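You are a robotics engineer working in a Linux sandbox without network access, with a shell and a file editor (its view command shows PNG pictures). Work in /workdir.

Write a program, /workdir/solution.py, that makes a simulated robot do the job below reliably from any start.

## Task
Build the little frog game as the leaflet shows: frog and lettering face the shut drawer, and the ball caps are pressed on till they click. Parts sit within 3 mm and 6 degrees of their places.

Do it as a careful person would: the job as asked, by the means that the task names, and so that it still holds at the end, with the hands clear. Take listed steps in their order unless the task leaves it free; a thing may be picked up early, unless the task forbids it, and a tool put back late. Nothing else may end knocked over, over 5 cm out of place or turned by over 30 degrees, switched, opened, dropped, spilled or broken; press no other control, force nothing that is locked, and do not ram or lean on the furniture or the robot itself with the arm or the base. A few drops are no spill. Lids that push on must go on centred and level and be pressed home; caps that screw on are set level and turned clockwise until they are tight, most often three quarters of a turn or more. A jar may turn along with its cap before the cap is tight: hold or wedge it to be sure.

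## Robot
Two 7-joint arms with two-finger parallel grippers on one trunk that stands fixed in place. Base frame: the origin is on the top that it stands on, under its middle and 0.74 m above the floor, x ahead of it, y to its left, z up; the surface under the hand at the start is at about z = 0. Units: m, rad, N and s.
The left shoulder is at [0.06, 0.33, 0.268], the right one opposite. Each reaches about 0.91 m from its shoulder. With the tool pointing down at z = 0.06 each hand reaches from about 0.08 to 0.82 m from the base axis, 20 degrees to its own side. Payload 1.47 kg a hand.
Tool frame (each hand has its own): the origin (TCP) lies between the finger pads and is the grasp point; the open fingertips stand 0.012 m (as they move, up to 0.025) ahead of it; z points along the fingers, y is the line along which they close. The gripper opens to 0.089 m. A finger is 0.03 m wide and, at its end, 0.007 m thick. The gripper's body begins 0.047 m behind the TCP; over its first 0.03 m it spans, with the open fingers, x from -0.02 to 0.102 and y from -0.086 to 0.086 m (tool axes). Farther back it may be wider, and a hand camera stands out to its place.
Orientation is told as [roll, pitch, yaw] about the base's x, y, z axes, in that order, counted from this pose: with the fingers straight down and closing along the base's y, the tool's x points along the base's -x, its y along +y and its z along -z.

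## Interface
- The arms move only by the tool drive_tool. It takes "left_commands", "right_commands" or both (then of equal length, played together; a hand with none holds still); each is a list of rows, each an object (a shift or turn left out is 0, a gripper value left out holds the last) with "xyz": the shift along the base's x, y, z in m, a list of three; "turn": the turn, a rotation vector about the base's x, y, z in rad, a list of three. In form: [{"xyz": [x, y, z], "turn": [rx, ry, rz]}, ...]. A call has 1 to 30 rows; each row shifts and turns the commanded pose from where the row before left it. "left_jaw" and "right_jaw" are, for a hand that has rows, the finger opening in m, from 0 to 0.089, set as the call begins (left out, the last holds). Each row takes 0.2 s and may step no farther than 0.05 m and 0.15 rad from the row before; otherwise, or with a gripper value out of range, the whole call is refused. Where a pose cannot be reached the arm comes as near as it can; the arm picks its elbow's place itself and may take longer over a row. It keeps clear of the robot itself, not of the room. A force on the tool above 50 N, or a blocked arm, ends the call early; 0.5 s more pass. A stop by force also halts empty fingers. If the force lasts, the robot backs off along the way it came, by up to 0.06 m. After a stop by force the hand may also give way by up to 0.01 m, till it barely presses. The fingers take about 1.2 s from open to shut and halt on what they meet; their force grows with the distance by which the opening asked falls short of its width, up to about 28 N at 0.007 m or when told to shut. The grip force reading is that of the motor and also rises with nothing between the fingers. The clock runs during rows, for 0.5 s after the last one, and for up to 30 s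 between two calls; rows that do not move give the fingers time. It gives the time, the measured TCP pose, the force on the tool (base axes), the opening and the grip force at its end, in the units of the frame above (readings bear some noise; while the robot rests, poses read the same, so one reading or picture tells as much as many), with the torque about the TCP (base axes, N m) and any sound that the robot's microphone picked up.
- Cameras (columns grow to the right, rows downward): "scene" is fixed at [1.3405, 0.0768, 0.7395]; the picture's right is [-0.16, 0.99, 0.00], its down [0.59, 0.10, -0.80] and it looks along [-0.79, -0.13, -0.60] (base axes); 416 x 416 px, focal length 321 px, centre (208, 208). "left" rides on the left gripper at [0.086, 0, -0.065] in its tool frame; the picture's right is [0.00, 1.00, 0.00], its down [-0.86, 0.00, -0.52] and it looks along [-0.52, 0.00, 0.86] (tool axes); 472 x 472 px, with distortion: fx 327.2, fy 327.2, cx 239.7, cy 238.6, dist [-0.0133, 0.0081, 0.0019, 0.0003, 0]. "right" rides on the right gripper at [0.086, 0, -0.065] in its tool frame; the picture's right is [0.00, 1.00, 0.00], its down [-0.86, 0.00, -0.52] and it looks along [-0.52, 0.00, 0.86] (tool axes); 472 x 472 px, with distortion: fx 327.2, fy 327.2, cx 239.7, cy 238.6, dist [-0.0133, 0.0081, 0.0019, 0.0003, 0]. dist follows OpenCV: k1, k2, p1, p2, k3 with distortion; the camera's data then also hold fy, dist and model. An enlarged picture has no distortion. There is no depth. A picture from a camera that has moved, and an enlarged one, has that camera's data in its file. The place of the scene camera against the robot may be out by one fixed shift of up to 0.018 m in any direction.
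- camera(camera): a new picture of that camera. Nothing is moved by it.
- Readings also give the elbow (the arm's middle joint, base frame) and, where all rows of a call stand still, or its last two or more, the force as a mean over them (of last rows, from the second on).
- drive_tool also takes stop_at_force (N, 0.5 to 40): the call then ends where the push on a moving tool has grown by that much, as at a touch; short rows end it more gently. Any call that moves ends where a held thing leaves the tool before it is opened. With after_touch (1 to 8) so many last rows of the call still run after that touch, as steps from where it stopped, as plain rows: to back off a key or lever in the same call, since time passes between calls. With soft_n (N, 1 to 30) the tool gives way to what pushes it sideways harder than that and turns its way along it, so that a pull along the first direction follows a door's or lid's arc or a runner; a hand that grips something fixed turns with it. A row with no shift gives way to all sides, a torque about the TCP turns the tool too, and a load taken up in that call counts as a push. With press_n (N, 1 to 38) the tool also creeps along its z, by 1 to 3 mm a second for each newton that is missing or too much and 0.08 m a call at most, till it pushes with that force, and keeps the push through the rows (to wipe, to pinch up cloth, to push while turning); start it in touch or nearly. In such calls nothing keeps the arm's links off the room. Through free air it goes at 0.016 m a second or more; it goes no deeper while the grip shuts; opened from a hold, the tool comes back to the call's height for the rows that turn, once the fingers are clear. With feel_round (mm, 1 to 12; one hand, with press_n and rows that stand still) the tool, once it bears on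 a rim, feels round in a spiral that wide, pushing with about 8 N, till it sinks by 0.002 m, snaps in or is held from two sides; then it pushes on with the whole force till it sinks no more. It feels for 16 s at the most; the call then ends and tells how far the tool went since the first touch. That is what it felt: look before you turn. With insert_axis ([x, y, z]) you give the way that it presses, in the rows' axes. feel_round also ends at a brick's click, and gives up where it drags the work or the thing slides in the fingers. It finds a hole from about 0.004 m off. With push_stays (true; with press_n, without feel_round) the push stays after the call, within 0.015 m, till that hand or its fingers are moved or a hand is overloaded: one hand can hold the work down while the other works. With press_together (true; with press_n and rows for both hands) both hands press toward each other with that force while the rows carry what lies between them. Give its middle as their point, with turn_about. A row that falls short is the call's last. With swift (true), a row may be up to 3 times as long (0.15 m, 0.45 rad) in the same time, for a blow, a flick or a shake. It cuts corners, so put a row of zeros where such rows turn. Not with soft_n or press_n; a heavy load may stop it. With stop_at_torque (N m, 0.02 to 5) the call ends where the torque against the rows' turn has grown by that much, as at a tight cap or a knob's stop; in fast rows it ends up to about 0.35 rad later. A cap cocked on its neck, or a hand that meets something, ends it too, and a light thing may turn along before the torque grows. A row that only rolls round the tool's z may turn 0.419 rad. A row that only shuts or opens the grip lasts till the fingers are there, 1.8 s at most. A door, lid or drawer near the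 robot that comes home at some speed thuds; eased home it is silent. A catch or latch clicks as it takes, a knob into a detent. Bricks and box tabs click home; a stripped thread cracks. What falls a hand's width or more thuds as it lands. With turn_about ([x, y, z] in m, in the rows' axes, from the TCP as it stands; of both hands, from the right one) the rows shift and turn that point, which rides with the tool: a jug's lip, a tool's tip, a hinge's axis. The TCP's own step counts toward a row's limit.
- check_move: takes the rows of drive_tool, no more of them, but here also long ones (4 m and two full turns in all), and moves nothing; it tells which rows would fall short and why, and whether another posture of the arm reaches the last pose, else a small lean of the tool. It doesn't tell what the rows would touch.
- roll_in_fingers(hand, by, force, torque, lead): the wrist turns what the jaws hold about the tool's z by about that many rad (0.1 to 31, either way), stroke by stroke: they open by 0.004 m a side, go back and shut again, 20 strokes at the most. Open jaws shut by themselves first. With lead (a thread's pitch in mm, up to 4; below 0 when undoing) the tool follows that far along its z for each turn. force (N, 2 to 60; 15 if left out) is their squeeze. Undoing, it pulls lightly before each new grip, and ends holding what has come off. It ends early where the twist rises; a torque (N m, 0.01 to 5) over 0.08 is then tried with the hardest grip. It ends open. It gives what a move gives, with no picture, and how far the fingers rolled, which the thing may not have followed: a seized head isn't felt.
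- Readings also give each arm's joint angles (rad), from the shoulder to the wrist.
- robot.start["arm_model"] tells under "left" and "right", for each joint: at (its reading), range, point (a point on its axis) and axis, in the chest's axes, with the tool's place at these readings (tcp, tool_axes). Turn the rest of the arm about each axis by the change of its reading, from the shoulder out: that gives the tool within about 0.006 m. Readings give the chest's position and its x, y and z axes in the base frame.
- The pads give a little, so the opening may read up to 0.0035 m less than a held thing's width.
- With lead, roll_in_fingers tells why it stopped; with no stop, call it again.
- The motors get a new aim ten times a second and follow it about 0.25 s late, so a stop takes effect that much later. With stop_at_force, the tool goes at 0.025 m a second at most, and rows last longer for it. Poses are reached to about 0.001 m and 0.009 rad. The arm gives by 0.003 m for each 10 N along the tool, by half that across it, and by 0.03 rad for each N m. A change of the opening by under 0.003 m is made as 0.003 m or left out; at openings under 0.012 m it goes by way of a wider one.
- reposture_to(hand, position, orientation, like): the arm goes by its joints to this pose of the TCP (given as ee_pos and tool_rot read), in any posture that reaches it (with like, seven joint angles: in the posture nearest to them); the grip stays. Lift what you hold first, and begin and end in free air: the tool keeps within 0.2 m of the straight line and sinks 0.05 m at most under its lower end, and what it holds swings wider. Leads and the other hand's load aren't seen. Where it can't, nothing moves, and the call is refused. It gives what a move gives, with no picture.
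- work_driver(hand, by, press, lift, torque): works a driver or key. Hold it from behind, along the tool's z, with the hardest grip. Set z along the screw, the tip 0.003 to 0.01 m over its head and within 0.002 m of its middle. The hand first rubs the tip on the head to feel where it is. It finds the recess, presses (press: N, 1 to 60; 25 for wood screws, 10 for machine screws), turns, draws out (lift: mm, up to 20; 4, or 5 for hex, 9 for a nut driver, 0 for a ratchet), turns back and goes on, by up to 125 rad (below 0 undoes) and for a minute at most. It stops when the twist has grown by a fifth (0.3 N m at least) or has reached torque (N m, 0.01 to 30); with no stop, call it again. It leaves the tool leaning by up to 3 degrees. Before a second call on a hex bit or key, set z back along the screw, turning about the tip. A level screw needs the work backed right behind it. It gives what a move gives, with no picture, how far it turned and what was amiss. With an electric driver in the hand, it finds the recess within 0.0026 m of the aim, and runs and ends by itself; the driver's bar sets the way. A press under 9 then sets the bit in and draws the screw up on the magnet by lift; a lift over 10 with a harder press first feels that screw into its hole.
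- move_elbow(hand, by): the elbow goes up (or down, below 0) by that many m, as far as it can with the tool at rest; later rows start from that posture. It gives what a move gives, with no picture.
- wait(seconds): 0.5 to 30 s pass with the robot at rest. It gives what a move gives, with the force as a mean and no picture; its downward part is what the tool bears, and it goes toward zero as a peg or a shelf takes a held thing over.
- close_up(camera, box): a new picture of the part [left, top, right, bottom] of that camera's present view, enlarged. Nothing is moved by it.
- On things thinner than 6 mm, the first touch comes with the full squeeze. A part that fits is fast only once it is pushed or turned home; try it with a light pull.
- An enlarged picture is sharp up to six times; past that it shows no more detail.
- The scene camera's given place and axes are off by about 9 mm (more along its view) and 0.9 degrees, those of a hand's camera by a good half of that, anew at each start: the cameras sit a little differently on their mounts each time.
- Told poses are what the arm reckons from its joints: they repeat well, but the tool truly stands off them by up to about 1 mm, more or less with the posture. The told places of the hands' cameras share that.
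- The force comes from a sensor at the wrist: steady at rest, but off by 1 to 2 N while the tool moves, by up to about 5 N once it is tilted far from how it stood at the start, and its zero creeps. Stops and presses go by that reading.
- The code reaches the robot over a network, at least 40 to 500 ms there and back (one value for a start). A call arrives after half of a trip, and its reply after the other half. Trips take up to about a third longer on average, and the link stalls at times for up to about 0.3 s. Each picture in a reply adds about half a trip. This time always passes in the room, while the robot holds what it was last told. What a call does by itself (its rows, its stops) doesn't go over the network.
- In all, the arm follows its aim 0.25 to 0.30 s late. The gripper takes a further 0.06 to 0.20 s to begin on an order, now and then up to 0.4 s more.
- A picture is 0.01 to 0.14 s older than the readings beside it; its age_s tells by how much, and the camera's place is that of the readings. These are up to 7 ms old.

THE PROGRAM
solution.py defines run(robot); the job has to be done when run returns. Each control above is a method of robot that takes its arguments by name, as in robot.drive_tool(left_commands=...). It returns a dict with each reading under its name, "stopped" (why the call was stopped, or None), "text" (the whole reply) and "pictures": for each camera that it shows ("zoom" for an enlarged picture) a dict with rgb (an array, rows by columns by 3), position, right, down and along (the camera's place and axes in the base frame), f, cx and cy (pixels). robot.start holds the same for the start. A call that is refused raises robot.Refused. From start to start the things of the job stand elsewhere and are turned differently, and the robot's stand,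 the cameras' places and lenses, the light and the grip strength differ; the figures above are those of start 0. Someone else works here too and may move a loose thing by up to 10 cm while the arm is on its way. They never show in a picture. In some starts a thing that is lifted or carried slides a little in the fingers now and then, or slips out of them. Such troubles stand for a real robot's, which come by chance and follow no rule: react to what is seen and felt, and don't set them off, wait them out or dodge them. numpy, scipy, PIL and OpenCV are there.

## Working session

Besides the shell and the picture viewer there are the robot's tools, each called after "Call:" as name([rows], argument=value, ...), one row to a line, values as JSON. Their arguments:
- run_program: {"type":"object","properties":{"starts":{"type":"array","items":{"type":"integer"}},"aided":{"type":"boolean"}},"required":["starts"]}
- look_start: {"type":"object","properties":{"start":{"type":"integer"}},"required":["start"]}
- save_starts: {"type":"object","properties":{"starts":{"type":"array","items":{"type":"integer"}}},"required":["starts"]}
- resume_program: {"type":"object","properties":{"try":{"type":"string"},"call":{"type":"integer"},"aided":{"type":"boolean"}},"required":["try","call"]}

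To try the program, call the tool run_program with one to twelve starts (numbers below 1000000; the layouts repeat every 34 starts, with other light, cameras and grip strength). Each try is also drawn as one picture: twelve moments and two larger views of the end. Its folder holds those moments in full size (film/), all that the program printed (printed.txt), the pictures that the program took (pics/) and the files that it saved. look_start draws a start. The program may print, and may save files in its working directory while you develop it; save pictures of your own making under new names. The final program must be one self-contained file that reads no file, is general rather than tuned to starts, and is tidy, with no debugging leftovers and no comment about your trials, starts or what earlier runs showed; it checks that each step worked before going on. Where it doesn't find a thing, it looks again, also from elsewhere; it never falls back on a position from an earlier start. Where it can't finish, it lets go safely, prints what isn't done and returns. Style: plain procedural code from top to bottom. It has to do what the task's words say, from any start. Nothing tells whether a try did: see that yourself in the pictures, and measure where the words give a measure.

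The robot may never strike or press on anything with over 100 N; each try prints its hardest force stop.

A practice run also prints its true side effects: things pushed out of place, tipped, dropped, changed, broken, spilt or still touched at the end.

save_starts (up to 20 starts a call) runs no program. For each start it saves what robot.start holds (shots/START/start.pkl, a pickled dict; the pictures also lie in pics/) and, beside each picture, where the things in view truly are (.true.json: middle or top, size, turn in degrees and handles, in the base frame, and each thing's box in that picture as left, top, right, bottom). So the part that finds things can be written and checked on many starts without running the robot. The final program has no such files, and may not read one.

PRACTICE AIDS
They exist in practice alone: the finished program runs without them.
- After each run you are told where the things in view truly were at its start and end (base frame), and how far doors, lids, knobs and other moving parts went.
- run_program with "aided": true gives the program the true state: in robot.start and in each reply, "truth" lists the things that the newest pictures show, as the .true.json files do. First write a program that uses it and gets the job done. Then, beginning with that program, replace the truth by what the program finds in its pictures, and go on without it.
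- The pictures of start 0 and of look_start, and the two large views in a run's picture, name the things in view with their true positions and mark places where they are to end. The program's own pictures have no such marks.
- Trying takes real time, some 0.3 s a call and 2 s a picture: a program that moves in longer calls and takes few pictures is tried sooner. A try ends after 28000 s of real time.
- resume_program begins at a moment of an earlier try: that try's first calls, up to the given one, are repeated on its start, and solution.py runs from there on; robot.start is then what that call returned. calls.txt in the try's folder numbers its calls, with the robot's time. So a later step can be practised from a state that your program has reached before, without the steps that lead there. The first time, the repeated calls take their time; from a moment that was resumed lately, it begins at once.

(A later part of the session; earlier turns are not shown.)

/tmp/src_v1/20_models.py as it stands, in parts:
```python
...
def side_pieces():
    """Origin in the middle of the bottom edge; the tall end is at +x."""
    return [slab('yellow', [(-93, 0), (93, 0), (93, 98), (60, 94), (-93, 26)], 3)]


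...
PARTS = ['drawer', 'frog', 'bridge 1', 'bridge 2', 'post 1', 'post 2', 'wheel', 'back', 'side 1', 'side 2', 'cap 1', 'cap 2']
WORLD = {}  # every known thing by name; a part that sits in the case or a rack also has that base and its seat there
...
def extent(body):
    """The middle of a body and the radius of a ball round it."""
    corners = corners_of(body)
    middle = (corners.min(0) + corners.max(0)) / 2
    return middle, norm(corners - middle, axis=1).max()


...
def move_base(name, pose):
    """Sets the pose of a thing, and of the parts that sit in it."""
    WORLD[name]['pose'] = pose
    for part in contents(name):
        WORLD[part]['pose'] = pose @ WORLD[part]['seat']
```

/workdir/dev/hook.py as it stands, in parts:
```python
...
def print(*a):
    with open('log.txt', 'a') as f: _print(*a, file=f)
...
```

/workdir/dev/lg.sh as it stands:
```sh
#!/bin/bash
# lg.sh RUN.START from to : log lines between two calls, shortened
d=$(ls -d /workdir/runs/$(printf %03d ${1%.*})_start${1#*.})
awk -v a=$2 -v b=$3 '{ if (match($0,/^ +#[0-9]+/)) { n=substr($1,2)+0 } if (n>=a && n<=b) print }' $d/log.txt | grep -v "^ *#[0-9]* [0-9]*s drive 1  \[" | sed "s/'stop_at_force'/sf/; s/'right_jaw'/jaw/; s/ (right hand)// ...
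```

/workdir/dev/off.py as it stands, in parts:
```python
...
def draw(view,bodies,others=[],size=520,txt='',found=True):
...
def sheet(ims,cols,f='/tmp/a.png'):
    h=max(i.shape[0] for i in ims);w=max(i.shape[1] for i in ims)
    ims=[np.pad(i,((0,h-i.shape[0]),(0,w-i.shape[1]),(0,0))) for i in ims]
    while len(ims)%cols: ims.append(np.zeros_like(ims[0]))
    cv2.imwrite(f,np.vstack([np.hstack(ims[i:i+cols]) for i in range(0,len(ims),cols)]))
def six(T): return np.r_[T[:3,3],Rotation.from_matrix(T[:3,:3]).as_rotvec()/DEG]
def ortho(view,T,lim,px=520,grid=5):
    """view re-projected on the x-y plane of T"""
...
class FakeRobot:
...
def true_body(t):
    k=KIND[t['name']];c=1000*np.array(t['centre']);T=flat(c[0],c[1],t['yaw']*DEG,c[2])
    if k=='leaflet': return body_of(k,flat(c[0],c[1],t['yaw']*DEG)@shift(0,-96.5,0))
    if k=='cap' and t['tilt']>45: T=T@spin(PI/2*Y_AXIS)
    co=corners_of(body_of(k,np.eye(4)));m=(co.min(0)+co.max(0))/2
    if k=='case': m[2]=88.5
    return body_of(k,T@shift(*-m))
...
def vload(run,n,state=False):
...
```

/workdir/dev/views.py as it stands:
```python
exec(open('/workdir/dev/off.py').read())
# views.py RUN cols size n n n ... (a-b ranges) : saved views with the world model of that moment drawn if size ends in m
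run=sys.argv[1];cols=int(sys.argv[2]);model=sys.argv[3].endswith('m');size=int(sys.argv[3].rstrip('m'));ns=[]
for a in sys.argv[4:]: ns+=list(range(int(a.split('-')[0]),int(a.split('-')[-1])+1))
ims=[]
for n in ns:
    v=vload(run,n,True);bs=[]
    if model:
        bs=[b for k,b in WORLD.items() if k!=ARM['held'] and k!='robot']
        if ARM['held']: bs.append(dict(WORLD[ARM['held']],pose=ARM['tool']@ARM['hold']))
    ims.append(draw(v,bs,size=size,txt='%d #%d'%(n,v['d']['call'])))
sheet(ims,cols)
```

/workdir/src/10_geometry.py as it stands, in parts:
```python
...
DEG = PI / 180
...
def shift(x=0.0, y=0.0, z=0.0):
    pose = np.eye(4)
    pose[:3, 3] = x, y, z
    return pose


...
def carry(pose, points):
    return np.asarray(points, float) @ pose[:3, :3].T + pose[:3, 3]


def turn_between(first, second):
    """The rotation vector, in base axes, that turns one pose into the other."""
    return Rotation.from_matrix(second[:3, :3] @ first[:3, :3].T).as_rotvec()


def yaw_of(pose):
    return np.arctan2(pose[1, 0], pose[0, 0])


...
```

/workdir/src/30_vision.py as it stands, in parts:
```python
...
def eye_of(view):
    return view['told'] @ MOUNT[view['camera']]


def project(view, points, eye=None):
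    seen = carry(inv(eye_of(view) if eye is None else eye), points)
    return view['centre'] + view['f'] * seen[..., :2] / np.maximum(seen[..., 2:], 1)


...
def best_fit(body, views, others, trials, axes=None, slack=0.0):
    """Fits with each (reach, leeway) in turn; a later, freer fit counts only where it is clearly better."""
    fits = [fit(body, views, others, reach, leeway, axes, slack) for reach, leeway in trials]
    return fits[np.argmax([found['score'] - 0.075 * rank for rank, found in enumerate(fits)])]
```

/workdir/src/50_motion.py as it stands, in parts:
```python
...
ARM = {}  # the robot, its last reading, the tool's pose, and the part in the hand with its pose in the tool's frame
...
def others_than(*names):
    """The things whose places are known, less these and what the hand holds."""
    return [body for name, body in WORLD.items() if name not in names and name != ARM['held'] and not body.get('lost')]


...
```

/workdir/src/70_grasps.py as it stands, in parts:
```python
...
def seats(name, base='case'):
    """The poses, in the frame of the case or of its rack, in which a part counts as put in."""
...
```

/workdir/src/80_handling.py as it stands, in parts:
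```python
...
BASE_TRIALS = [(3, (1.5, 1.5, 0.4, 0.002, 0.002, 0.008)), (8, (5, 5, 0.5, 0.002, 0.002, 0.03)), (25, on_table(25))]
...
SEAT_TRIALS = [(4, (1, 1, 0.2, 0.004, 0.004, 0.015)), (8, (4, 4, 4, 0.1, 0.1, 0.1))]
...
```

```bash
cd /workdir; dev/lg.sh 33.3 378 470 | head -150
```

```text
 #378 1150s drive 4 {sf: 10, jaw: 0.039} [457.7 -163.6 102.2] F [0.3 -0.5 -0.7] w 38.9 j [0.2 0.2] 
 #379 view 99 right
 * confirm cap 2 0.96 0.96 [0. -0.1 0.3 0.4 -0. -0. ]
 #380 1155s drive 3 {sf: 5} [460.4 -165.2 32.4] F [0.2 -0.5 -0.4] w 38.9 j [0.2 0.2] 
 #381 1157s drive 2 {jaw: 0.0} [460.5 -165.1 32.7] F [0.3 -0.3 -0.1] w 24.8 j [0.2 0.2] 
 #383 1160s drive 1 {sf: 15} [460.5 -165.4 57.9] F [0.1 -0.4 -0.6] w 24.8 j [0.2 0.2] 
 #384 1168s drive 29 [472.1 174.5 326.1] F [-0.3 -1.7 -1.1] w 24.5 j [0.3 -1.1] 
 #385 1169s move_ 0 {'hand': 'right', 'by': 0.3} [471.8 174.8 325.3] F [-0.8 -1.3 -0.8] w 24.5 j [0.3 -1.1] 
 #386 1175s drive 4 {sf: 10} [470.9 173.8 200.3] F [-0.7 -1.3 -1. ] w 24.5 j [0.3 -0.9] 
 #387 1176s move_ 0 {'hand': 'right', 'by': 0.3} [470.8 173.8 200.2] F [-0.8 -1.4 -0.8] w 24.5 j [0.1 -0.9] 
 #388 view 100 right
 * refit case right 0.85 63 [-0.1 -0.7 -0.1 0. -0. -0.1]
 #389 view 101 scene
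 * refit case scene 0.76 37 [-0.2 0.6 0. 0. -0. 0. ]
 * hold 1 0.88 [0.2 0.2 0.3 -0. 0.4 -0. ]
 #390 1182s drive 11 {sf: 5} [473.1 173.5 182.4] F [-0.3 -1.1 -0.1] w 24.5 j [0. -0.8] stopped in row 11: FORCE
 * follow [-1.2 -0.4 2.6 0.1 0. 0.1]
 #391 1184s drive 8 {'press_n': 12, 'insert_axis': [0, 0, -1]} [473.2 173.6 182.1] F [-4.8 -4.2 12. ] w 24.5 j [0. -0.8] 
 #392 1187s drive 8 {'press_n': 20, 'insert_axis': [0, 0, -1]} [473.2 173.7 182. ] F [-8.1 -6.7 19.5] w 24.5 j [0. -0.8] 
 #393 1189s drive 8 {'press_n': 28, 'insert_axis': [0, 0, -1]} [473.4 173.9 182.1] F [-10.4 -8.6 27.3] w 24.5 j [0. -0.8] 
 #394 1192s drive 8 {'press_n': 35, 'insert_axis': [0, 0, -1]} [473.6 174.3 181.9] F [-12.7 -10. 35.6] w 24.5 j [0. -0.8] 
 #395 1194s drive 8 {'press_n': 38, 'insert_axis': [0, 0, -1]} [473.6 174.5 181.8] F [-13.4 -10. 38.1] w 24.5 j [0. -0.8] 
 * pressed 2.78 
 #396 1196s drive 3 [473.6 174.5 181.8] F [-13.3 -10. 38.1] w 24.5 j [0. -0.8] 
 #397 1200s drive 13 {sf: 4} [473.5 174.1 182.2] F [-4.5 -3.6 20.1] w 24.5 j [0. -0.8] 
 #399 1203s drive 2 {sf: 20} [472.9 173.3 184.4] F [2.6 0.8 -2.2] w 24.5 j [0.1 -0.9] 
 #400 1204s drive 2 [469.9 173.3 238.2] F [-0.6 -1.6 -0.5] w 24.5 j [0. -0.9] 
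 #401 1207s drive 1 {sf: 10} [472.2 173.9 199.4] F [-0.6 -1.4 -0.8] w 24.5 j [0. -0.9] 
 #402 view 102 right
 * refit case right 0.87 65 [-0. -0. -0. 0. -0. 0.]
 #403 view 103 scene
 * refit case scene 0.81 37 [-0. 1.1 0. 0. -0. 0. ]
 * hold 1 0.66 [-0.1 0.1 0. -0. 0.1 -0.1]
 #404 1212s drive 11 {sf: 5} [472.9 173.7 182.4] F [-1. -1.3 0.1] w 24.5 j [0. -0.8] stopped in row 11: FORCE
 * follow [-1.1 -0.6 2.6 0.1 0.2 -0.1]
 #405 1214s drive 8 {'press_n': 12, 'insert_axis': [0, 0, -1]} [473. 173.8 182.2] F [-3.5 -3.5 12. ] w 24.5 j [0. -0.8] 
 #406 1217s drive 8 {'press_n': 20, 'insert_axis': [0, 0, -1]} [473. 173.9 182. ] F [-8.3 -6.6 20. ] w 24.5 j [0. -0.8] 
 #407 1220s drive 8 {'press_n': 28, 'insert_axis': [0, 0, -1]} [473.4 174.2 181.9] F [-9.1 -7.3 27.1] w 24.5 j [0. -0.8] 
 #408 1222s drive 8 {'press_n': 35, 'insert_axis': [0, 0, -1]} [473.4 174.3 181.8] F [-10.7 -7.2 34.7] w 24.5 j [0. -0.8] 
 #409 1225s drive 8 {'press_n': 38, 'insert_axis': [0, 0, -1]} [473.5 174.4 181.8] F [-12.1 -8.4 37.8] w 24.5 j [0. -0.8] 
 * pressed 2.7 
 #410 1226s drive 3 [473.6 174.4 181.8] F [-12.1 -8.4 37.7] w 24.5 j [0. -0.8] 
 #411 1230s drive 13 {sf: 4} [473.6 174.3 182.2] F [-5.6 -4.1 21.7] w 24.5 j [0. -0.8] 
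 #413 1233s drive 2 {sf: 20} [472.6 173.1 183.4] F [3.7 2.5 -2.8] w 24.5 j [0. -0.8] 
 #414 1238s drive 26 [465. 162.5 260.9] F [1.3 -0.7 -1.3] w 24.5 j [0.1 -0.7] 
 #415 1240s drive 8 {sf: 10} [464.6 161.9 260.1] F [1.5 -0.7 -1.1] w 24.5 j [0.1 -0.6] 
 #416 1243s drive 10 [472.4 173.2 288.7] F [0.1 -0.3 -0.8] w 24.5 j [0.1 -0.2] 
 #417 1245s drive 1 {sf: 10} [472.8 173. 264. ] F [0. -0.1 -0.3] w 24.5 j [0.1 -0.2] 
 #418 view 104 right
 #419 view 105 scene
 * hold 2 0.89 [0.5 -0.2 -0.4 0. 0.2 -0.1]
 #420 1249s drive 25 [470. 168.2 251.2] F [1.2 -0.7 -1.2] w 24.5 j [-0.3 -0.5] 
 #421 1250s drive 13 {sf: 10} [469.2 166. 248.6] F [1.1 -0.9 -1. ] w 24.5 j [-0.3 -0.6] 
 #422 1255s drive 18 [472.4 174. 225.5] F [-0.8 -1.4 -0.7] w 24.5 j [-0.5 -1. ] 
 #423 1256s move_ 0 {'hand': 'right', 'by': 0.3} [472.2 174.2 225.2] F [-0.6 -1.4 -0.7] w 24.5 j [-0.4 -0.9] 
 #424 1258s drive 1 {sf: 10} [471.8 173.7 199.9] F [-0.5 -1.5 -0.9] w 24.5 j [-0.4 -0.9] 
 #425 1260s move_ 0 {'hand': 'right', 'by': 0.3} [471.9 173.8 200.3] F [-0.8 -1.7 -0.7] w 24.5 j [-0.3 -0.9] 
 #426 view 106 right
 * refit case right 0.86 67 [-0.3 0.5 0.1 0. -0. 0.2]
 #427 view 107 scene
 * refit case scene 0.79 37 [-0.3 1.3 0. 0. -0. 0. ]
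 * hold 1 0.72 [-0.2 0.1 -0.1 -0. 0.2 -0. ]
 #428 1265s drive 11 {sf: 5} [471.5 173.9 185.4] F [-1.4 -1.8 -1. ] w 24.5 j [-0.2 -0.9] stopped in row 10: FORCE
 * follow [-0.3 -0.6 5.2 -0.2 -0.1 -0.2]
 #429 1277s drive 2 {'press_n': 18, 'feel_round': 5, 'insert_axis': [0, 0, -1]} [471.2 174.3 181.2] F [-0.4 -2. 0.3] w 24.5 j [-0.3 -0.9] stopped in row 2: it sank and be
 #430 1280s drive 8 {'press_n': 12, 'insert_axis': [0, 0, -1]} [471.2 174.8 181. ] F [-4.6 -4.1 12.2] w 24.5 j [-0.3 -0.9] 
 #431 1282s drive 8 {'press_n': 20, 'insert_axis': [0, 0, -1]} [471. 174.9 180.8] F [-8.3 -7.2 19.8] w 24.5 j [-0.3 -0.9] 
 #432 1285s drive 8 {'press_n': 28, 'insert_axis': [0, 0, -1]} [471. 175. 180.6] F [-9.9 -6.6 28. ] w 24.5 j [-0.3 -0.9] 
 #433 1287s drive 8 {'press_n': 35, 'insert_axis': [0, 0, -1]} [471.1 175.1 180.4] F [-12.5 -8.4 34.7] w 24.5 j [-0.3 -0.9] 
 #434 1290s drive 8 {'press_n': 38, 'insert_axis': [0, 0, -1]} [471.2 175.3 180.3] F [-13.5 -9.3 37.6] w 24.5 j [-0.3 -0.9] 
 * pressed 1.94 
 #435 1292s drive 3 [471.2 175.3 180.3] F [-13.5 -9.1 37.4] w 24.5 j [-0.3 -0.9] 
 #436 1295s drive 13 {sf: 4} [471.3 175.2 180.7] F [-5.6 -4.5 21.8] w 24.5 j [-0.3 -0.9] 
 #438 1298s drive 3 {sf: 20} [470.9 173.1 183.3] F [2.9 2.4 -2.2] w 24.5 j [-0.2 -0.9] 
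 #439 1300s drive 2 [470.2 173.3 240. ] F [-1.1 -1.8 -0.1] w 24.5 j [-0.3 -0.9] 
 #440 1302s drive 1 {sf: 10} [471.3 173.1 200. ] F [-0.9 -1.5 -0.5] w 24.5 j [-0.2 -0.9] 
 #441 view 108 right
 * refit case right 0.89 67 [-0.1 0.6 0.1 0. -0.1 0.2]
 #442 view 109 scene
 * refit case scene 0.79 37 [-0.1 0.8 0. 0. -0. 0. ]
 * hold 1 0.68 [-0.1 0. -0. -0. 0.1 -0. ]
 #443 1307s drive 11 {sf: 5} [470.3 173.4 182.4] F [-0.8 -1.7 0.2] w 24.5 j [-0.2 -0.8] stopped in row 11: FORCE
 * follow [-0.9 -1.2 2.5 -0.3 0.5 -0.1]
 #444 1310s drive 8 {'press_n': 12, 'insert_axis': [0, 0, -1]} [470.5 173.7 182.2] F [-3.8 -2.4 11.1] w 24.5 j [-0.2 -0.8] 
 #445 1313s drive 8 {'press_n': 20, 'insert_axis': [0, 0, -1]} [470.5 173.7 182.1] F [-7. -4.6 20.1] w 24.5 j [-0.2 -0.8] 
 #446 1315s drive 8 {'press_n': 28, 'insert_axis': [0, 0, -1]} [470.7 173.9 182. ] F [-9.6 -6.3 27.5] w 24.5 j [-0.2 -0.8] 
 #447 1318s drive 8 {'press_n': 35, 'insert_axis': [0, 0, -1]} [471.1 174. 181.6] F [-12.8 -8.5 35. ] w 24.5 j [-0.3 -0.8] 
 #448 1321s drive 8 {'press_n': 38, 'insert_axis': [0, 0, -1]} [471.2 174.1 181.5] F [-13.5 -9. 37.5] w 24.5 j [-0.3 -0.8] 
 * pressed 2.26 
 #449 1322s drive 3 [471.2 174.2 181.5] F [-13.5 -8.9 37.5] w 24.5 j [-0.3 -0.8] 
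 #450 1326s drive 13 {sf: 4} [471.4 174. 181.9] F [-5.4 -3.7 21.3] w 24.5 j [-0.2 -0.8] 
 #452 1329s drive 2 {sf: 20} [469.9 173.2 183.9] F [3.1 2.4 -2.5] w 24.5 j [-0.2 -0.9] 
 #453 1330s drive 2 [468.2 172.5 239.7] F [-1. -1.6 -0.6] w 24.5 j [-0.2 -0.9] 
 #454 1333s drive 1 {sf: 10} [470.2 173.7 200.2] F [-0.8 -1.4 -0.7] w 24.5 j [-0.2 -0.9] 
 #455 view 110 right
 * refit case right 0.89 67 [-0.3 0.5 0. 0. -0. 0.2]
 #456 view 111 scene
 * refit case scene 0.74 41 [-0.3 1.2 0. 0. -0. 0. ]
 * hold 1 0.74 [-0.1 -0. 0. -0. 0.1 -0. ]
 #457 1338s drive 11 {sf: 5} [470.2 174.8 186.4] F [-1.4 -1.9 -0.5] w 24.5 j [-0.2 -0.9] stopped in row 9: FORCE
 * follow [-0.6 -0.3 6.6 0.4 0.4 0. ]
 #458 1342s drive 2 {'press_n': 18, 'feel_round': 5, 'insert_axis': [0, 0, -1]} [469.1 175.2 179.4] F [-0.6 -1.3 0.6] w 24.5 j [-0.3 -0.9] stopped in row 2: it sank and b
 #459 1344s drive 8 {'press_n': 12, 'insert_axis': [0, 0, -1]} [469.1 175.4 179. ] F [-5.6 -4.8 12.3] w 24.5 j [-0.3 -0.9] 
 #460 1347s drive 8 {'press_n': 20, 'insert_axis': [0, 0, -1]} [469.1 175.5 178.9] F [-8.1 -6.8 19.3] w 24.5 j [-0.3 -0.9] 
 #461 1350s drive 8 {'press_n': 28, 'insert_axis': [0, 0, -1]} [469.2 175.5 178.8] F [-11.6 -8.8 28.9] w 24.5 j [-0.3 -0.9] 
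 #462 1352s drive 8 {'press_n': 35, 'insert_axis': [0, 0, -1]} [469.4 175.8 178.6] F [-13.5 -9.9 35. ] w 24.5 j [-0.3 -0.9] 
 #463 1355s drive 8 {'press_n': 38, 'insert_axis': [0, 0, -1]} [469.4 175.9 178.6] F [-13.7 -9.4 37.7] w 24.5 j [-0.3 -0.9] 
 * pressed 1.62 
 #464 1356s drive 3 [469.5 175.9 178.6] F [-13.8 -9.4 37.7] w 24.5 j [-0.3 -0.9] 
 #465 1360s drive 13 {sf: 4} [469.5 175.7 179. ] F [-7.3 -5.2 21.7] w 24.5 j [-0.3 -0.9] 
 #467 1363s drive 3 {sf: 20} [468.6 173.5 185. ] F [1.6 1.5 -1.8] w 24.5 j [-0.2 -0.9] 
 #468 1365s drive 2 [468.8 173.2 240.3] F [-0.7 -1.7 -0.5] w 24.5 j [-0.2 -0.9] 
 #469 1367s drive 1 {sf: 10} [469. 173.6 199.3] F [-1.1 -1.9 -0.5] w 24.5 j [-0.2 -0.9] 
 #470 view 112 right
 * refit case right 0.88 68 [0. 0.4 0. 0. -0.1 0.1]
```

```bash
cd /workdir; dev/lg.sh 33.3 338 356 "view\|move_"; echo ...; dev/lg.sh 33.3 470 580 | grep "press\|follow\|HEARD\|TROUBLE\|grasp\|seat\|sf: 4" | grep -v "'press_n': \(20\|28\|35\)" | cut -c1-150; echo; grep -n HEARD runs/033_start3/log.txt | cut -c1-220
```

```text
 * confirm cap 1 0.96 0.97 [0. -0.4 0.6 -0.2 -0. 0. ]
 #339 1042s drive 3 {sf: 5} [667. -474.6 31.5] F [-0.3 0. -0.3] w 39.2 j [0.1 0. ] 
 #340 1044s drive 2 {jaw: 0.0} [666.8 -474.1 31.3] F [-0.3 0.1 -0.3] w 24.8 j [0.1 0. ] 
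 #342 1048s drive 1 {sf: 15} [666.7 -473.9 56.9] F [-0.5 -0.1 -0.8] w 24.8 j [0.1 0. ] 
 #343 1055s drive 30 [400.4 -44. 298. ] F [2. -1.2 -1.5] w 24.5 j [0.8 -0.7] 
 #344 1057s drive 5 [336.1 7.2 306.7] F [0.8 -1.5 -1.3] w 24.5 j [0.8 -0.8] 
 #346 1064s drive 3 {sf: 10} [335.5 7.5 209.9] F [0.7 -1.3 -1.2] w 24.5 j [0.4 -0.6] 
 * refit case right 0.9 67 [-0.1 -0.2 -0.1 -0. -0.1 0.1]
 * refit case scene 0.68 14 [0.5 -0.3 -0. -0. -0. 0. ]
 * hold 1 0.39 [0.3 0.2 0.3 -0. -0. 0.1]
 * hold wide 0.5 [-8.1 -0.2 8.2 -0. -3.4 0.1]
 #350 1071s drive 11 {sf: 5} [337.1 6.8 191.2] F [1.2 -1.7 1. ] w 24.5 j [0.4 -0.6] stopped in row 11: FORCE
 * follow [-1.4 -0.8 0.5 0.1 0. 0. ]
 #351 1073s drive 8 {'press_n': 12, 'insert_axis': [0, 0, -1]} [337.3 6.6 189.5] F [-0.9 -6.3 12.8] w 24.5 j [0.4 -0.6] HEARD snap
 * pressed -0.99 snap
 #352 1076s drive 2 {jaw: 0.033} [337.3 6.6 189.4] F [0.8 -1.1 -1.2] w 32.8 j [0.4 -0.6] 
 #354 1080s drive 4 {sf: 15} [295. 41.2 198.3] F [0.7 -0.9 -1.1] w 32.8 j [0.4 -0.6] 
 * refit case right 0.9 57 [0.2 0.2 0.1 0. -0. -0.1]
 * seat cap 1 1 0.87 104 [-0.7 0.1 -0. 0. -0. -0. ]
=== STATE cap2 call 355
 * grasp cap 2 2.97 [16.9 0. 24. -0. -90. -0. ] 39
 #356 1087s drive 21 {jaw: 0.039} [426.9 -210.6 238.7] F [-0.2 -0.4 -0.4] w 38.9 j [-0.2 -2.8] 
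...
 * follow [-1.5 -0.3 2.4 -0.2 -0. 0.3]
 #473 1375s drive 8 {'press_n': 12, 'insert_axis': [0, 0, -1]} [468.4 174.4 182. ] F [-3.8 -3.9 12.6] w 24.5 j [-0.2 -0.8] 
 #477 1385s drive 8 {'press_n': 38, 'insert_axis': [0, 0, -1]} [469.3 174.8 181.6] F [-12.5 -10.4 37.4] w 24.5 j [-0.2 -0.8] 
 * pressed 2.53 
 #479 1390s drive 13 {sf: 4} [469.3 174.6 181.9] F [-5. -5.5 21.3] w 24.5 j [-0.2 -0.8] 
 * follow [0. -0.5 2.7 0. 0.2 0.2]
 #487 1405s drive 8 {'press_n': 12, 'insert_axis': [0, 0, -1]} [468.3 174. 182.2] F [-5.6 -2.6 11.7] w 24.5 j [-0.2 -0.8] 
 #491 1416s drive 8 {'press_n': 38, 'insert_axis': [0, 0, -1]} [468.7 174.9 181.2] F [-15. -8.9 37.9] w 24.5 j [-0.2 -0.8] 
 * pressed 2.2 
 #493 1421s drive 13 {sf: 4} [468.8 174.6 181.6] F [-6.6 -4.1 20.4] w 24.5 j [-0.2 -0.8] 
 * follow [-0.8 -0.3 2.1 -0.4 0.2 -0.1]
 #511 1458s drive 8 {'press_n': 12, 'insert_axis': [0, 0, -1]} [468.4 174.5 181.8] F [-5.3 -5. 12. ] w 24.5 j [-0.2 -0.8] 
 #515 1469s drive 8 {'press_n': 38, 'insert_axis': [0, 0, -1]} [468.6 175.3 181.2] F [-14.2 -9.5 37.9] w 24.5 j [-0.2 -0.8] 
 * pressed 1.8 
 #517 1474s drive 13 {sf: 4} [468.7 175.1 181.6] F [-7.7 -5. 22.2] w 24.5 j [-0.2 -0.8] 
 * follow [-1. -1.3 7.2 -0.3 0.2 0.1]
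 #525 1491s drive 2 {'press_n': 18, 'feel_round': 5, 'insert_axis': [0, 0, -1]} [467.5 175.3 181.1] F [-1.1 -1.3 1.9] w 24.5 j [-0.2 -0.8] stopped in 
 #526 1494s drive 8 {'press_n': 12, 'insert_axis': [0, 0, -1]} [467.6 175.5 180.7] F [-4.8 -4.4 11.7] w 24.5 j [-0.2 -0.8] 
 #530 1504s drive 8 {'press_n': 38, 'insert_axis': [0, 0, -1]} [467.8 175.7 179.8] F [-13.9 -9.6 37.4] w 24.5 j [-0.2 -0.8] 
 * pressed 1.57 
 #532 1509s drive 13 {sf: 4} [467.9 175.6 180.2] F [-8.1 -6.3 21.3] w 24.5 j [-0.2 -0.8] 
 * follow [-1.2 -0.3 7.2 -0.1 -0.1 -0. ]
 #540 1527s drive 2 {'press_n': 18, 'feel_round': 5, 'insert_axis': [0, 0, -1]} [467.5 176.2 179.6] F [0. -1.2 1.5] w 24.5 j [-0.2 -0.9] stopped in ro
 #541 1530s drive 8 {'press_n': 12, 'insert_axis': [0, 0, -1]} [467.5 176.3 179.3] F [-4.8 -4.7 12. ] w 24.5 j [-0.2 -0.9] 
 #545 1540s drive 8 {'press_n': 38, 'insert_axis': [0, 0, -1]} [467.8 176.9 178.8] F [-13.9 -9.3 38.5] w 24.5 j [-0.2 -0.9] 
 * pressed 1.46 
 #547 1546s drive 13 {sf: 4} [467.9 176.7 179.2] F [-8.2 -6.4 21.4] w 24.5 j [-0.2 -0.9] 
 * follow [-1.2 -0.8 7.4 -0.2 0.2 -0.3]
 #555 1566s drive 2 {'press_n': 18, 'feel_round': 5, 'insert_axis': [0, 0, -1]} [466.6 175.3 181.3] F [-1. -1.8 1. ] w 24.5 j [-0.2 -0.8] stopped in r
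 #556 1568s drive 8 {'press_n': 12, 'insert_axis': [0, 0, -1]} [466.8 175.7 181. ] F [-4.6 -4.2 11.1] w 24.5 j [-0.2 -0.8] 
 #560 1578s drive 8 {'press_n': 38, 'insert_axis': [0, 0, -1]} [466.9 176.1 180.2] F [-13.3 -9. 38. ] w 24.5 j [-0.2 -0.8] 
 * pressed 2.09 
 #562 1584s drive 13 {sf: 4} [467. 176. 180.6] F [-6.9 -4.3 20.4] w 24.5 j [-0.2 -0.8] 
 * follow [-1.5 -0.9 2.3 -0.2 0.2 -0. ]
 #570 1599s drive 8 {'press_n': 12, 'insert_axis': [0, 0, -1]} [466. 175.2 181.6] F [-2.5 -2.2 12.2] w 24.5 j [-0.2 -0.8] 
 #574 1609s drive 8 {'press_n': 38, 'insert_axis': [0, 0, -1]} [466.6 176.3 181. ] F [-12.3 -9. 38.1] w 24.5 j [-0.2 -0.8] 
 * pressed 2.13 
 #576 1614s drive 13 {sf: 4} [466.7 176.4 181.3] F [2.5 1.6 -1.2] w 24.5 j [-0.2 -0.8] stopped in row 11: FORCE
 * seat cap 2 1 0.88 88 [0.9 -0.5 0.1 -0. -0. -0. ]

507:   #351 1073s drive 8 {'press_n': 12, 'insert_axis': [0, 0, -1]} [337.3   6.6 189.5] F [-0.9 -6.3 12.8] w 24.5 j [ 0.4 -0.6]   HEARD snap
525:   #363 1107s drive 30  [ 452.9 -182.7  250.2] F [ 1.  -0.6 -1. ] w 0.0 j [ 0.  -1.9] stopped in row 12 (right hand): the held thing left the tool; the commanded pose is now the mea  HEARD thud
871:   #614 1715s drive 1 {'stop_at_force': 15} [419.4 -60.1 154.9] F [-1.4 -0.2 -0.1] w 6.1 j [-0.2  1.3]   HEARD pop, thud
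1152:   #796 2161s drive 8 {'press_n': 12, 'insert_axis': [0, 0, -1]} [327.   -6.6 190.3] F [-3.1 -5.  11.4] w 24.5 j [-0.2  2.3]   HEARD snap
```

```bash
cd /workdir; for d in runs/02[5-9]_* runs/03[0-3]_*; do grep -h "HEARD.*snap" $d/log.txt | sed "s/^/$(basename $d) /; s/'insert_axis': \[0, 0, -1\]//; s/  */ /g" | cut -c1-140; done | head -50
```

```text
027_start0 #241 662s drive 7 {'press_n': 9} [267.4 -83.1 227.6] F [-3.6 -4. 10.8] w 0.0 j [ 0.3 -0.1] HEARD snap
027_start0 #270 749s drive 2 {'right_jaw': 0.033} [431.7 64. 187.7] F [-0.8 0.8 -0.3] w 33.2 j [ 0.1 -0.8] HEARD snap
027_start1 #265 628s drive 7 {'press_n': 16} [296. -85.9 226.9] F [-3. -5.4 15.7] w 0.0 j [ 0.2 -0.1] HEARD snap
027_start1 #282 669s drive 2 {'right_jaw': 0.033} [419.9 97.5 189.5] F [-0.2 0.4 -0.2] w 33.6 j [0.4 2.4] HEARD snap
027_start10 #280 835s drive 2 {'right_jaw': 0.033} [540. 125.2 187.6] F [ 0. 2. -0.5] w 33.3 j [-0.1 -0.9] HEARD snap
027_start10 #296 880s drive 2 {'right_jaw': 0.033} [658.2 -97.2 190.1] F [ 1.1 -0.5 0.4] w 32.8 j [ 0.5 -2. ] HEARD snap
027_start11 #263 723s drive 7 {'press_n': 9} [ 346.7 -171.4 227.7] F [-3.8 -2.1 10. ] w 0.0 j [-0. 0.] HEARD snap
027_start11 #285 775s drive 2 {'stop_at_force': 3} [405.7 39.9 227.9] F [0. 0. 0.2] w 0.0 j [-0.8 -0.1] stopped in row 2 (right hand): the f
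027_start12 #285 757s drive 7 {'press_n': 9} [491.1 151.1 227.9] F [-1.4 -2.9 8.4] w 0.0 j [0.7 0.2] HEARD snap
027_start12 #304 803s drive 2 {'right_jaw': 0.033} [640.3 -28.4 184.7] F [-1.2 -0.2 0.1] w 33.6 j [0.5 0.9] HEARD snap
027_start2 #380 858s drive 2 {'stop_at_force': 3} [219.5 -94.3 227.9] F [-0.4 -0.2 0.5] w 0.0 j [-0.1 0. ] stopped in row 2 (right hand): th
027_start2 #407 926s drive 7 {'press_n': 16} [362.5 72.8 227.3] F [-4.9 -7. 15.6] w 0.0 j [0. 0.] HEARD snap
027_start3 #322 936s drive 7 {'press_n': 9} [340.5 -11.4 227.8] F [-1.7 -1.2 8.6] w 0.0 j [ 0.2 -0. ] HEARD snap
027_start3 #351 1009s drive 2 {'right_jaw': 0.033} [453. 171.8 195.8] F [-0.3 -0.1 -0.6] w 33.5 j [ 0.1 -1.2] HEARD snap
027_start5 #322 849s drive 2 {'right_jaw': 0.033} [ 454. -239.1 186.7] F [ 0.2 -1.1 -0.6] w 33.2 j [-0.1 0.5] HEARD snap
027_start6 #278 648s drive 7 {'press_n': 16} [ 408.8 -230.1 227.3] F [-7.2 0.1 16.1] w 0.0 j [-2.1 -0.6] HEARD snap
027_start7 #305 719s drive 7 {'press_n': 9} [ 434.3 -250. 228. ] F [-2.7 -0.5 8.8] w 0.0 j [-0.5 0.1] HEARD snap
027_start9 #434 1037s drive 7 {'press_n': 9} [310.9 -29.4 227.4] F [-3.2 -2.6 8.7] w 0.0 j [ 0.4 -0.1] HEARD snap
027_start9 #451 1089s drive 2 {'right_jaw': 0.033} [500.3 76.1 185.7] F [-0.4 0.3 -0.1] w 32.6 j [ 0.1 -0.9] HEARD snap
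030_start9 #239 639s drive 2 {'press_n': 20, 'feel_round': 5, } [297.4 -30.9 182.6] F [0.5 1.3 0.3] w 25.0 j [ 0.8 -0.3] stopped in row 2 (r
031_start9 #239 633s drive 8 {'press_n': 12, } [297.9 -31.2 186.6] F [-2.1 -2.6 12.8] w 25.0 j [ 0.8 -0.3] HEARD snap
033_start3 #351 1073s drive 8 {'press_n': 12, } [337.3 6.6 189.5] F [-0.9 -6.3 12.8] w 24.5 j [ 0.4 -0.6] HEARD snap
033_start3 #796 2161s drive 8 {'press_n': 12, } [327. -6.6 190.3] F [-3.1 -5. 11.4] w 24.5 j [-0.2 2.3] HEARD snap
033_start7 #467 1096s drive 8 {'press_n': 12, } [ 436.1 -269.8 190.6] F [-2.9 -1.2 10.3] w 24.8 j [-0.2 -2.4] HEARD snap
```

```bash
cd /workdir; cat > /tmp/x.py <<'E'
exec(open('dev/off.py').read())
v=vload('33.3',100,True);ARM['start']=FakeRobot(3).start
C=WORLD['case']['pose'];print('tool in case',six(inv(C)@ARM['tool']), (inv(C)@ARM['tool'])[:3,:3]);print('hold inv',six(inv(ARM['hold'])))
print('cap in case',six(inv(C)@ARM['tool']@ARM['hold']))
E
python /tmp/x.py; python dev/views.py 33.3 2 480m 100 101 104 105
```

```text
tool in case [103.75 120.45 200.64  58.14  75.83 -58.1 ] [[-0.    0.97  0.26]
 [ 0.    0.26 -0.97]
 [-1.   -0.   -0.  ]]
hold inv [  20.06    0.     10.59 -127.28   -0.    127.28]
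cap in case [108.93 101.09 190.02   0.11  -0.03 105.  ]
```

View /tmp/a.png

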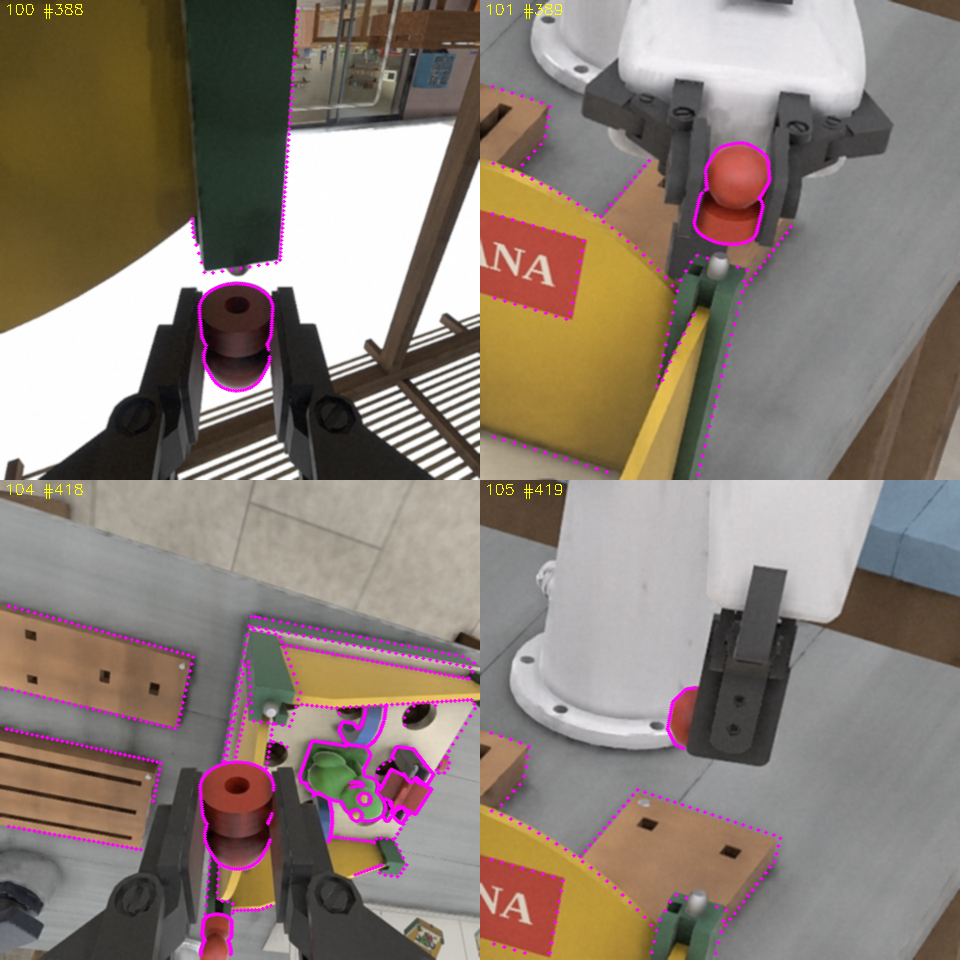

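```bash
cd /workdir; grep -n "view" runs/033_start3/log.txt | awk '{print $2,$4,$5}' | sed -n '126,136p' | tr '\n' ';'; cat > /tmp/x.py <<'E'
exec(open('dev/off.py').read())
ARM['start']=FakeRobot(3).start
import re
ns=[int(l.split()[2]) for l in open('runs/033_start3/log.txt') if re.match(r'\s+#\d+ view',l) and 580<int(l.split()[0][1:])<592]
print(ns)
vs=[vload('33.3',n,True) for n in ns[:4]]
tr=vs[0]['d']['truth'];C=[true_body(t) for t in tr if t['name']=='game case'][0]['pose']
print('case err',six(inv(C)@WORLD['case']['pose']))
for t in tr:
    print(t['name'],carry(inv(C),1000*np.array(t['centre'])),1000*np.array(t['size']),round(t['yaw']-yaw_of(C)/DEG,1),t.get('tilt'))
ims=[]
for v in vs[:3]:
  for s in (-1,1):
    e=carry(inv(C),eye_of(v)[:3,3]);
    T=WORLD['case']['pose']@shift(s*109+3*np.sign(e[0]-s*109),0,58)@YZ
    if abs(e[0]-s*109)>120: print(e,s);ims.append(ortho(v,T,(-100,100,0,110),900,10))
sheet(ims[:2],1)
E
python /tmp/x.py
```

```text
#567 126 right;#568 127 scene;#580 128 right;#583 129 right;#585 130 right;#587 131 right;#588 132 scene;#591 133 right;#593 134 right;#595 135 right;#596 136 scene;[129, 130, 131, 132, 133]
case err [ 0.91  0.24 -0.46  0.02 -0.05  0.79]
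game case [ 0.   0.  88.5] [240. 220. 177.] 0.0 0
back board [  0.5   99.49 123.5 ] [206.   6. 132.] 0.0 0
side board [-108.85   -0.65  106.5 ] [186.   6.  98.] 91.0 0
side board [110.26   0.5  106.5 ] [186.   6.  98.] 90.0 0
frog [ 0.   0.  90.5] [46. 64. 66.] 2.0 0
mill post [-24.45 -63.55  71.5 ] [12. 18. 50.] -179.0 0
bridge [-67.32   2.1   74.5 ] [58. 12. 56.] -180.0 0
mill post [ 26.77 -63.25  71.5 ] [12. 18. 50.] 1.0 0
bridge [68.55  2.75 74.5 ] [58. 12. 56.] -180.0 0
mill wheel [  1.16 -63.4   87.5 ] [62. 29. 29.] -180.0 9
score drawer [  1.26 -28.57  26.5 ] [216. 227.  37.] 0.0 0
ball cap [109.5  101.54 186.5 ] [25. 25. 35.] -169.0 0
ball cap [-110.38   99.77  185.5 ] [25. 25. 35.] -170.0 0
[-117.83 -129.09  375.66] 1
[171.55 -39.03 374.86] -1
[-50.81 169.44 375.16] 1
```

View /tmp/a.png

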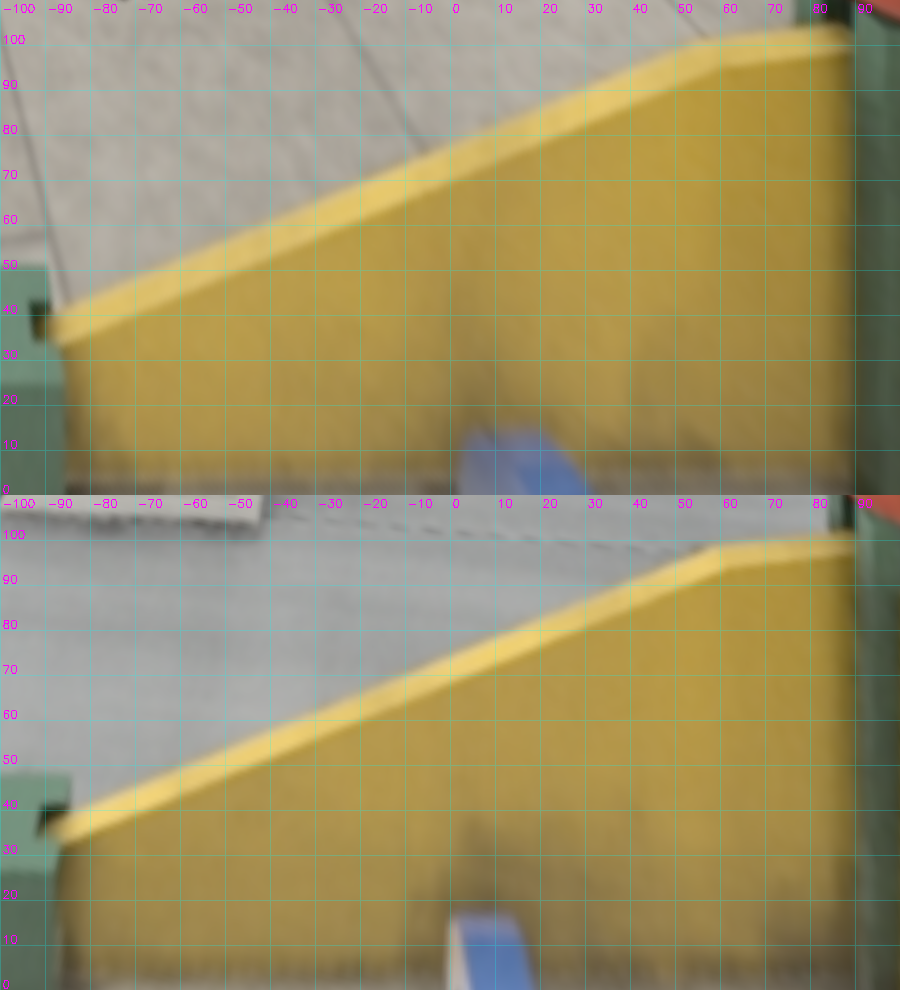

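```bash
cd /workdir; sed -i "s/(60, 94), (-93, 26)/(60, 94), (-93, 30)/" src/20_models.py; cat > /tmp/x.py <<'E'
exec(open('dev/off.py').read())
ARM['start']=FakeRobot(3).start
vs=[vload('33.3',n,True) for n in (129,130,131,132)]
refit=lambda:None
c=best_fit(WORLD['case'],vs[:3],others_than('case'),BASE_TRIALS[:2]);move_base('case',c['pose'])
ims=[]
for name in PARTS:
    b=dict(WORLD[name],pose=WORLD['case']['pose']@min(seats(name),key=lambda s:norm(turn_between(WORLD['case']['pose']@s,WORLD[name]['pose']))))
    f=best_fit(b,vs,others_than(name),SEAT_TRIALS[:1],WORLD['case']['pose']);print(name,round(f['score'],2),six(inv(b['pose'])@f['pose']))
    if name in('bridge 1','frog'):
        for v in vs[:3]:
            im=draw(v,[f],others_than(name),1888);p=(project(v,extent(f)[0])*1888/v['size']).astype(int)
            ims.append(im[max(0,p[1]-180):p[1]+180,max(0,p[0]-180):p[0]+180])
sheet(ims,3)
E
python /tmp/x.py
```

```text
drawer 0.96 [ 1.01 -0.36  0.17 -0.11  0.01 -0.06]
frog 0.72 [ 0.19  0.57  0.25  0.1  -0.29  0.59]
bridge 1 0.62 [-0.43 -0.22 -0.44 -0.04 -0.01  0.15]
bridge 2 0.64 [-0.08 -0.2  -0.36  0.01 -0.09  0.03]
post 1 0.81 [-0.26 -0.31 -0.16 -0.04  0.   -0.13]
post 2 0.82 [-0.12  0.18 -0.13 -0.02 -0.05  0.09]
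wheel 0.93 [ 0.52 -0.36  0.28  0.16  0.02 -0.3 ]
back 0.97 [ 0.58 -0.29  0.28  0.15  0.01 -0.01]
side 1 0.84 [-0.77  0.33  0.16 -0.01 -0.01  0.03]
side 2 0.96 [-1.96 -0.2   0.64  0.03  0.02  0.04]
cap 1 0.97 [-0.03  0.19 -0.05  0.01 -0.09  0.03]
cap 2 0.96 [ 0.04 -0.07  0.59  0.08  0.05  0.04]
```

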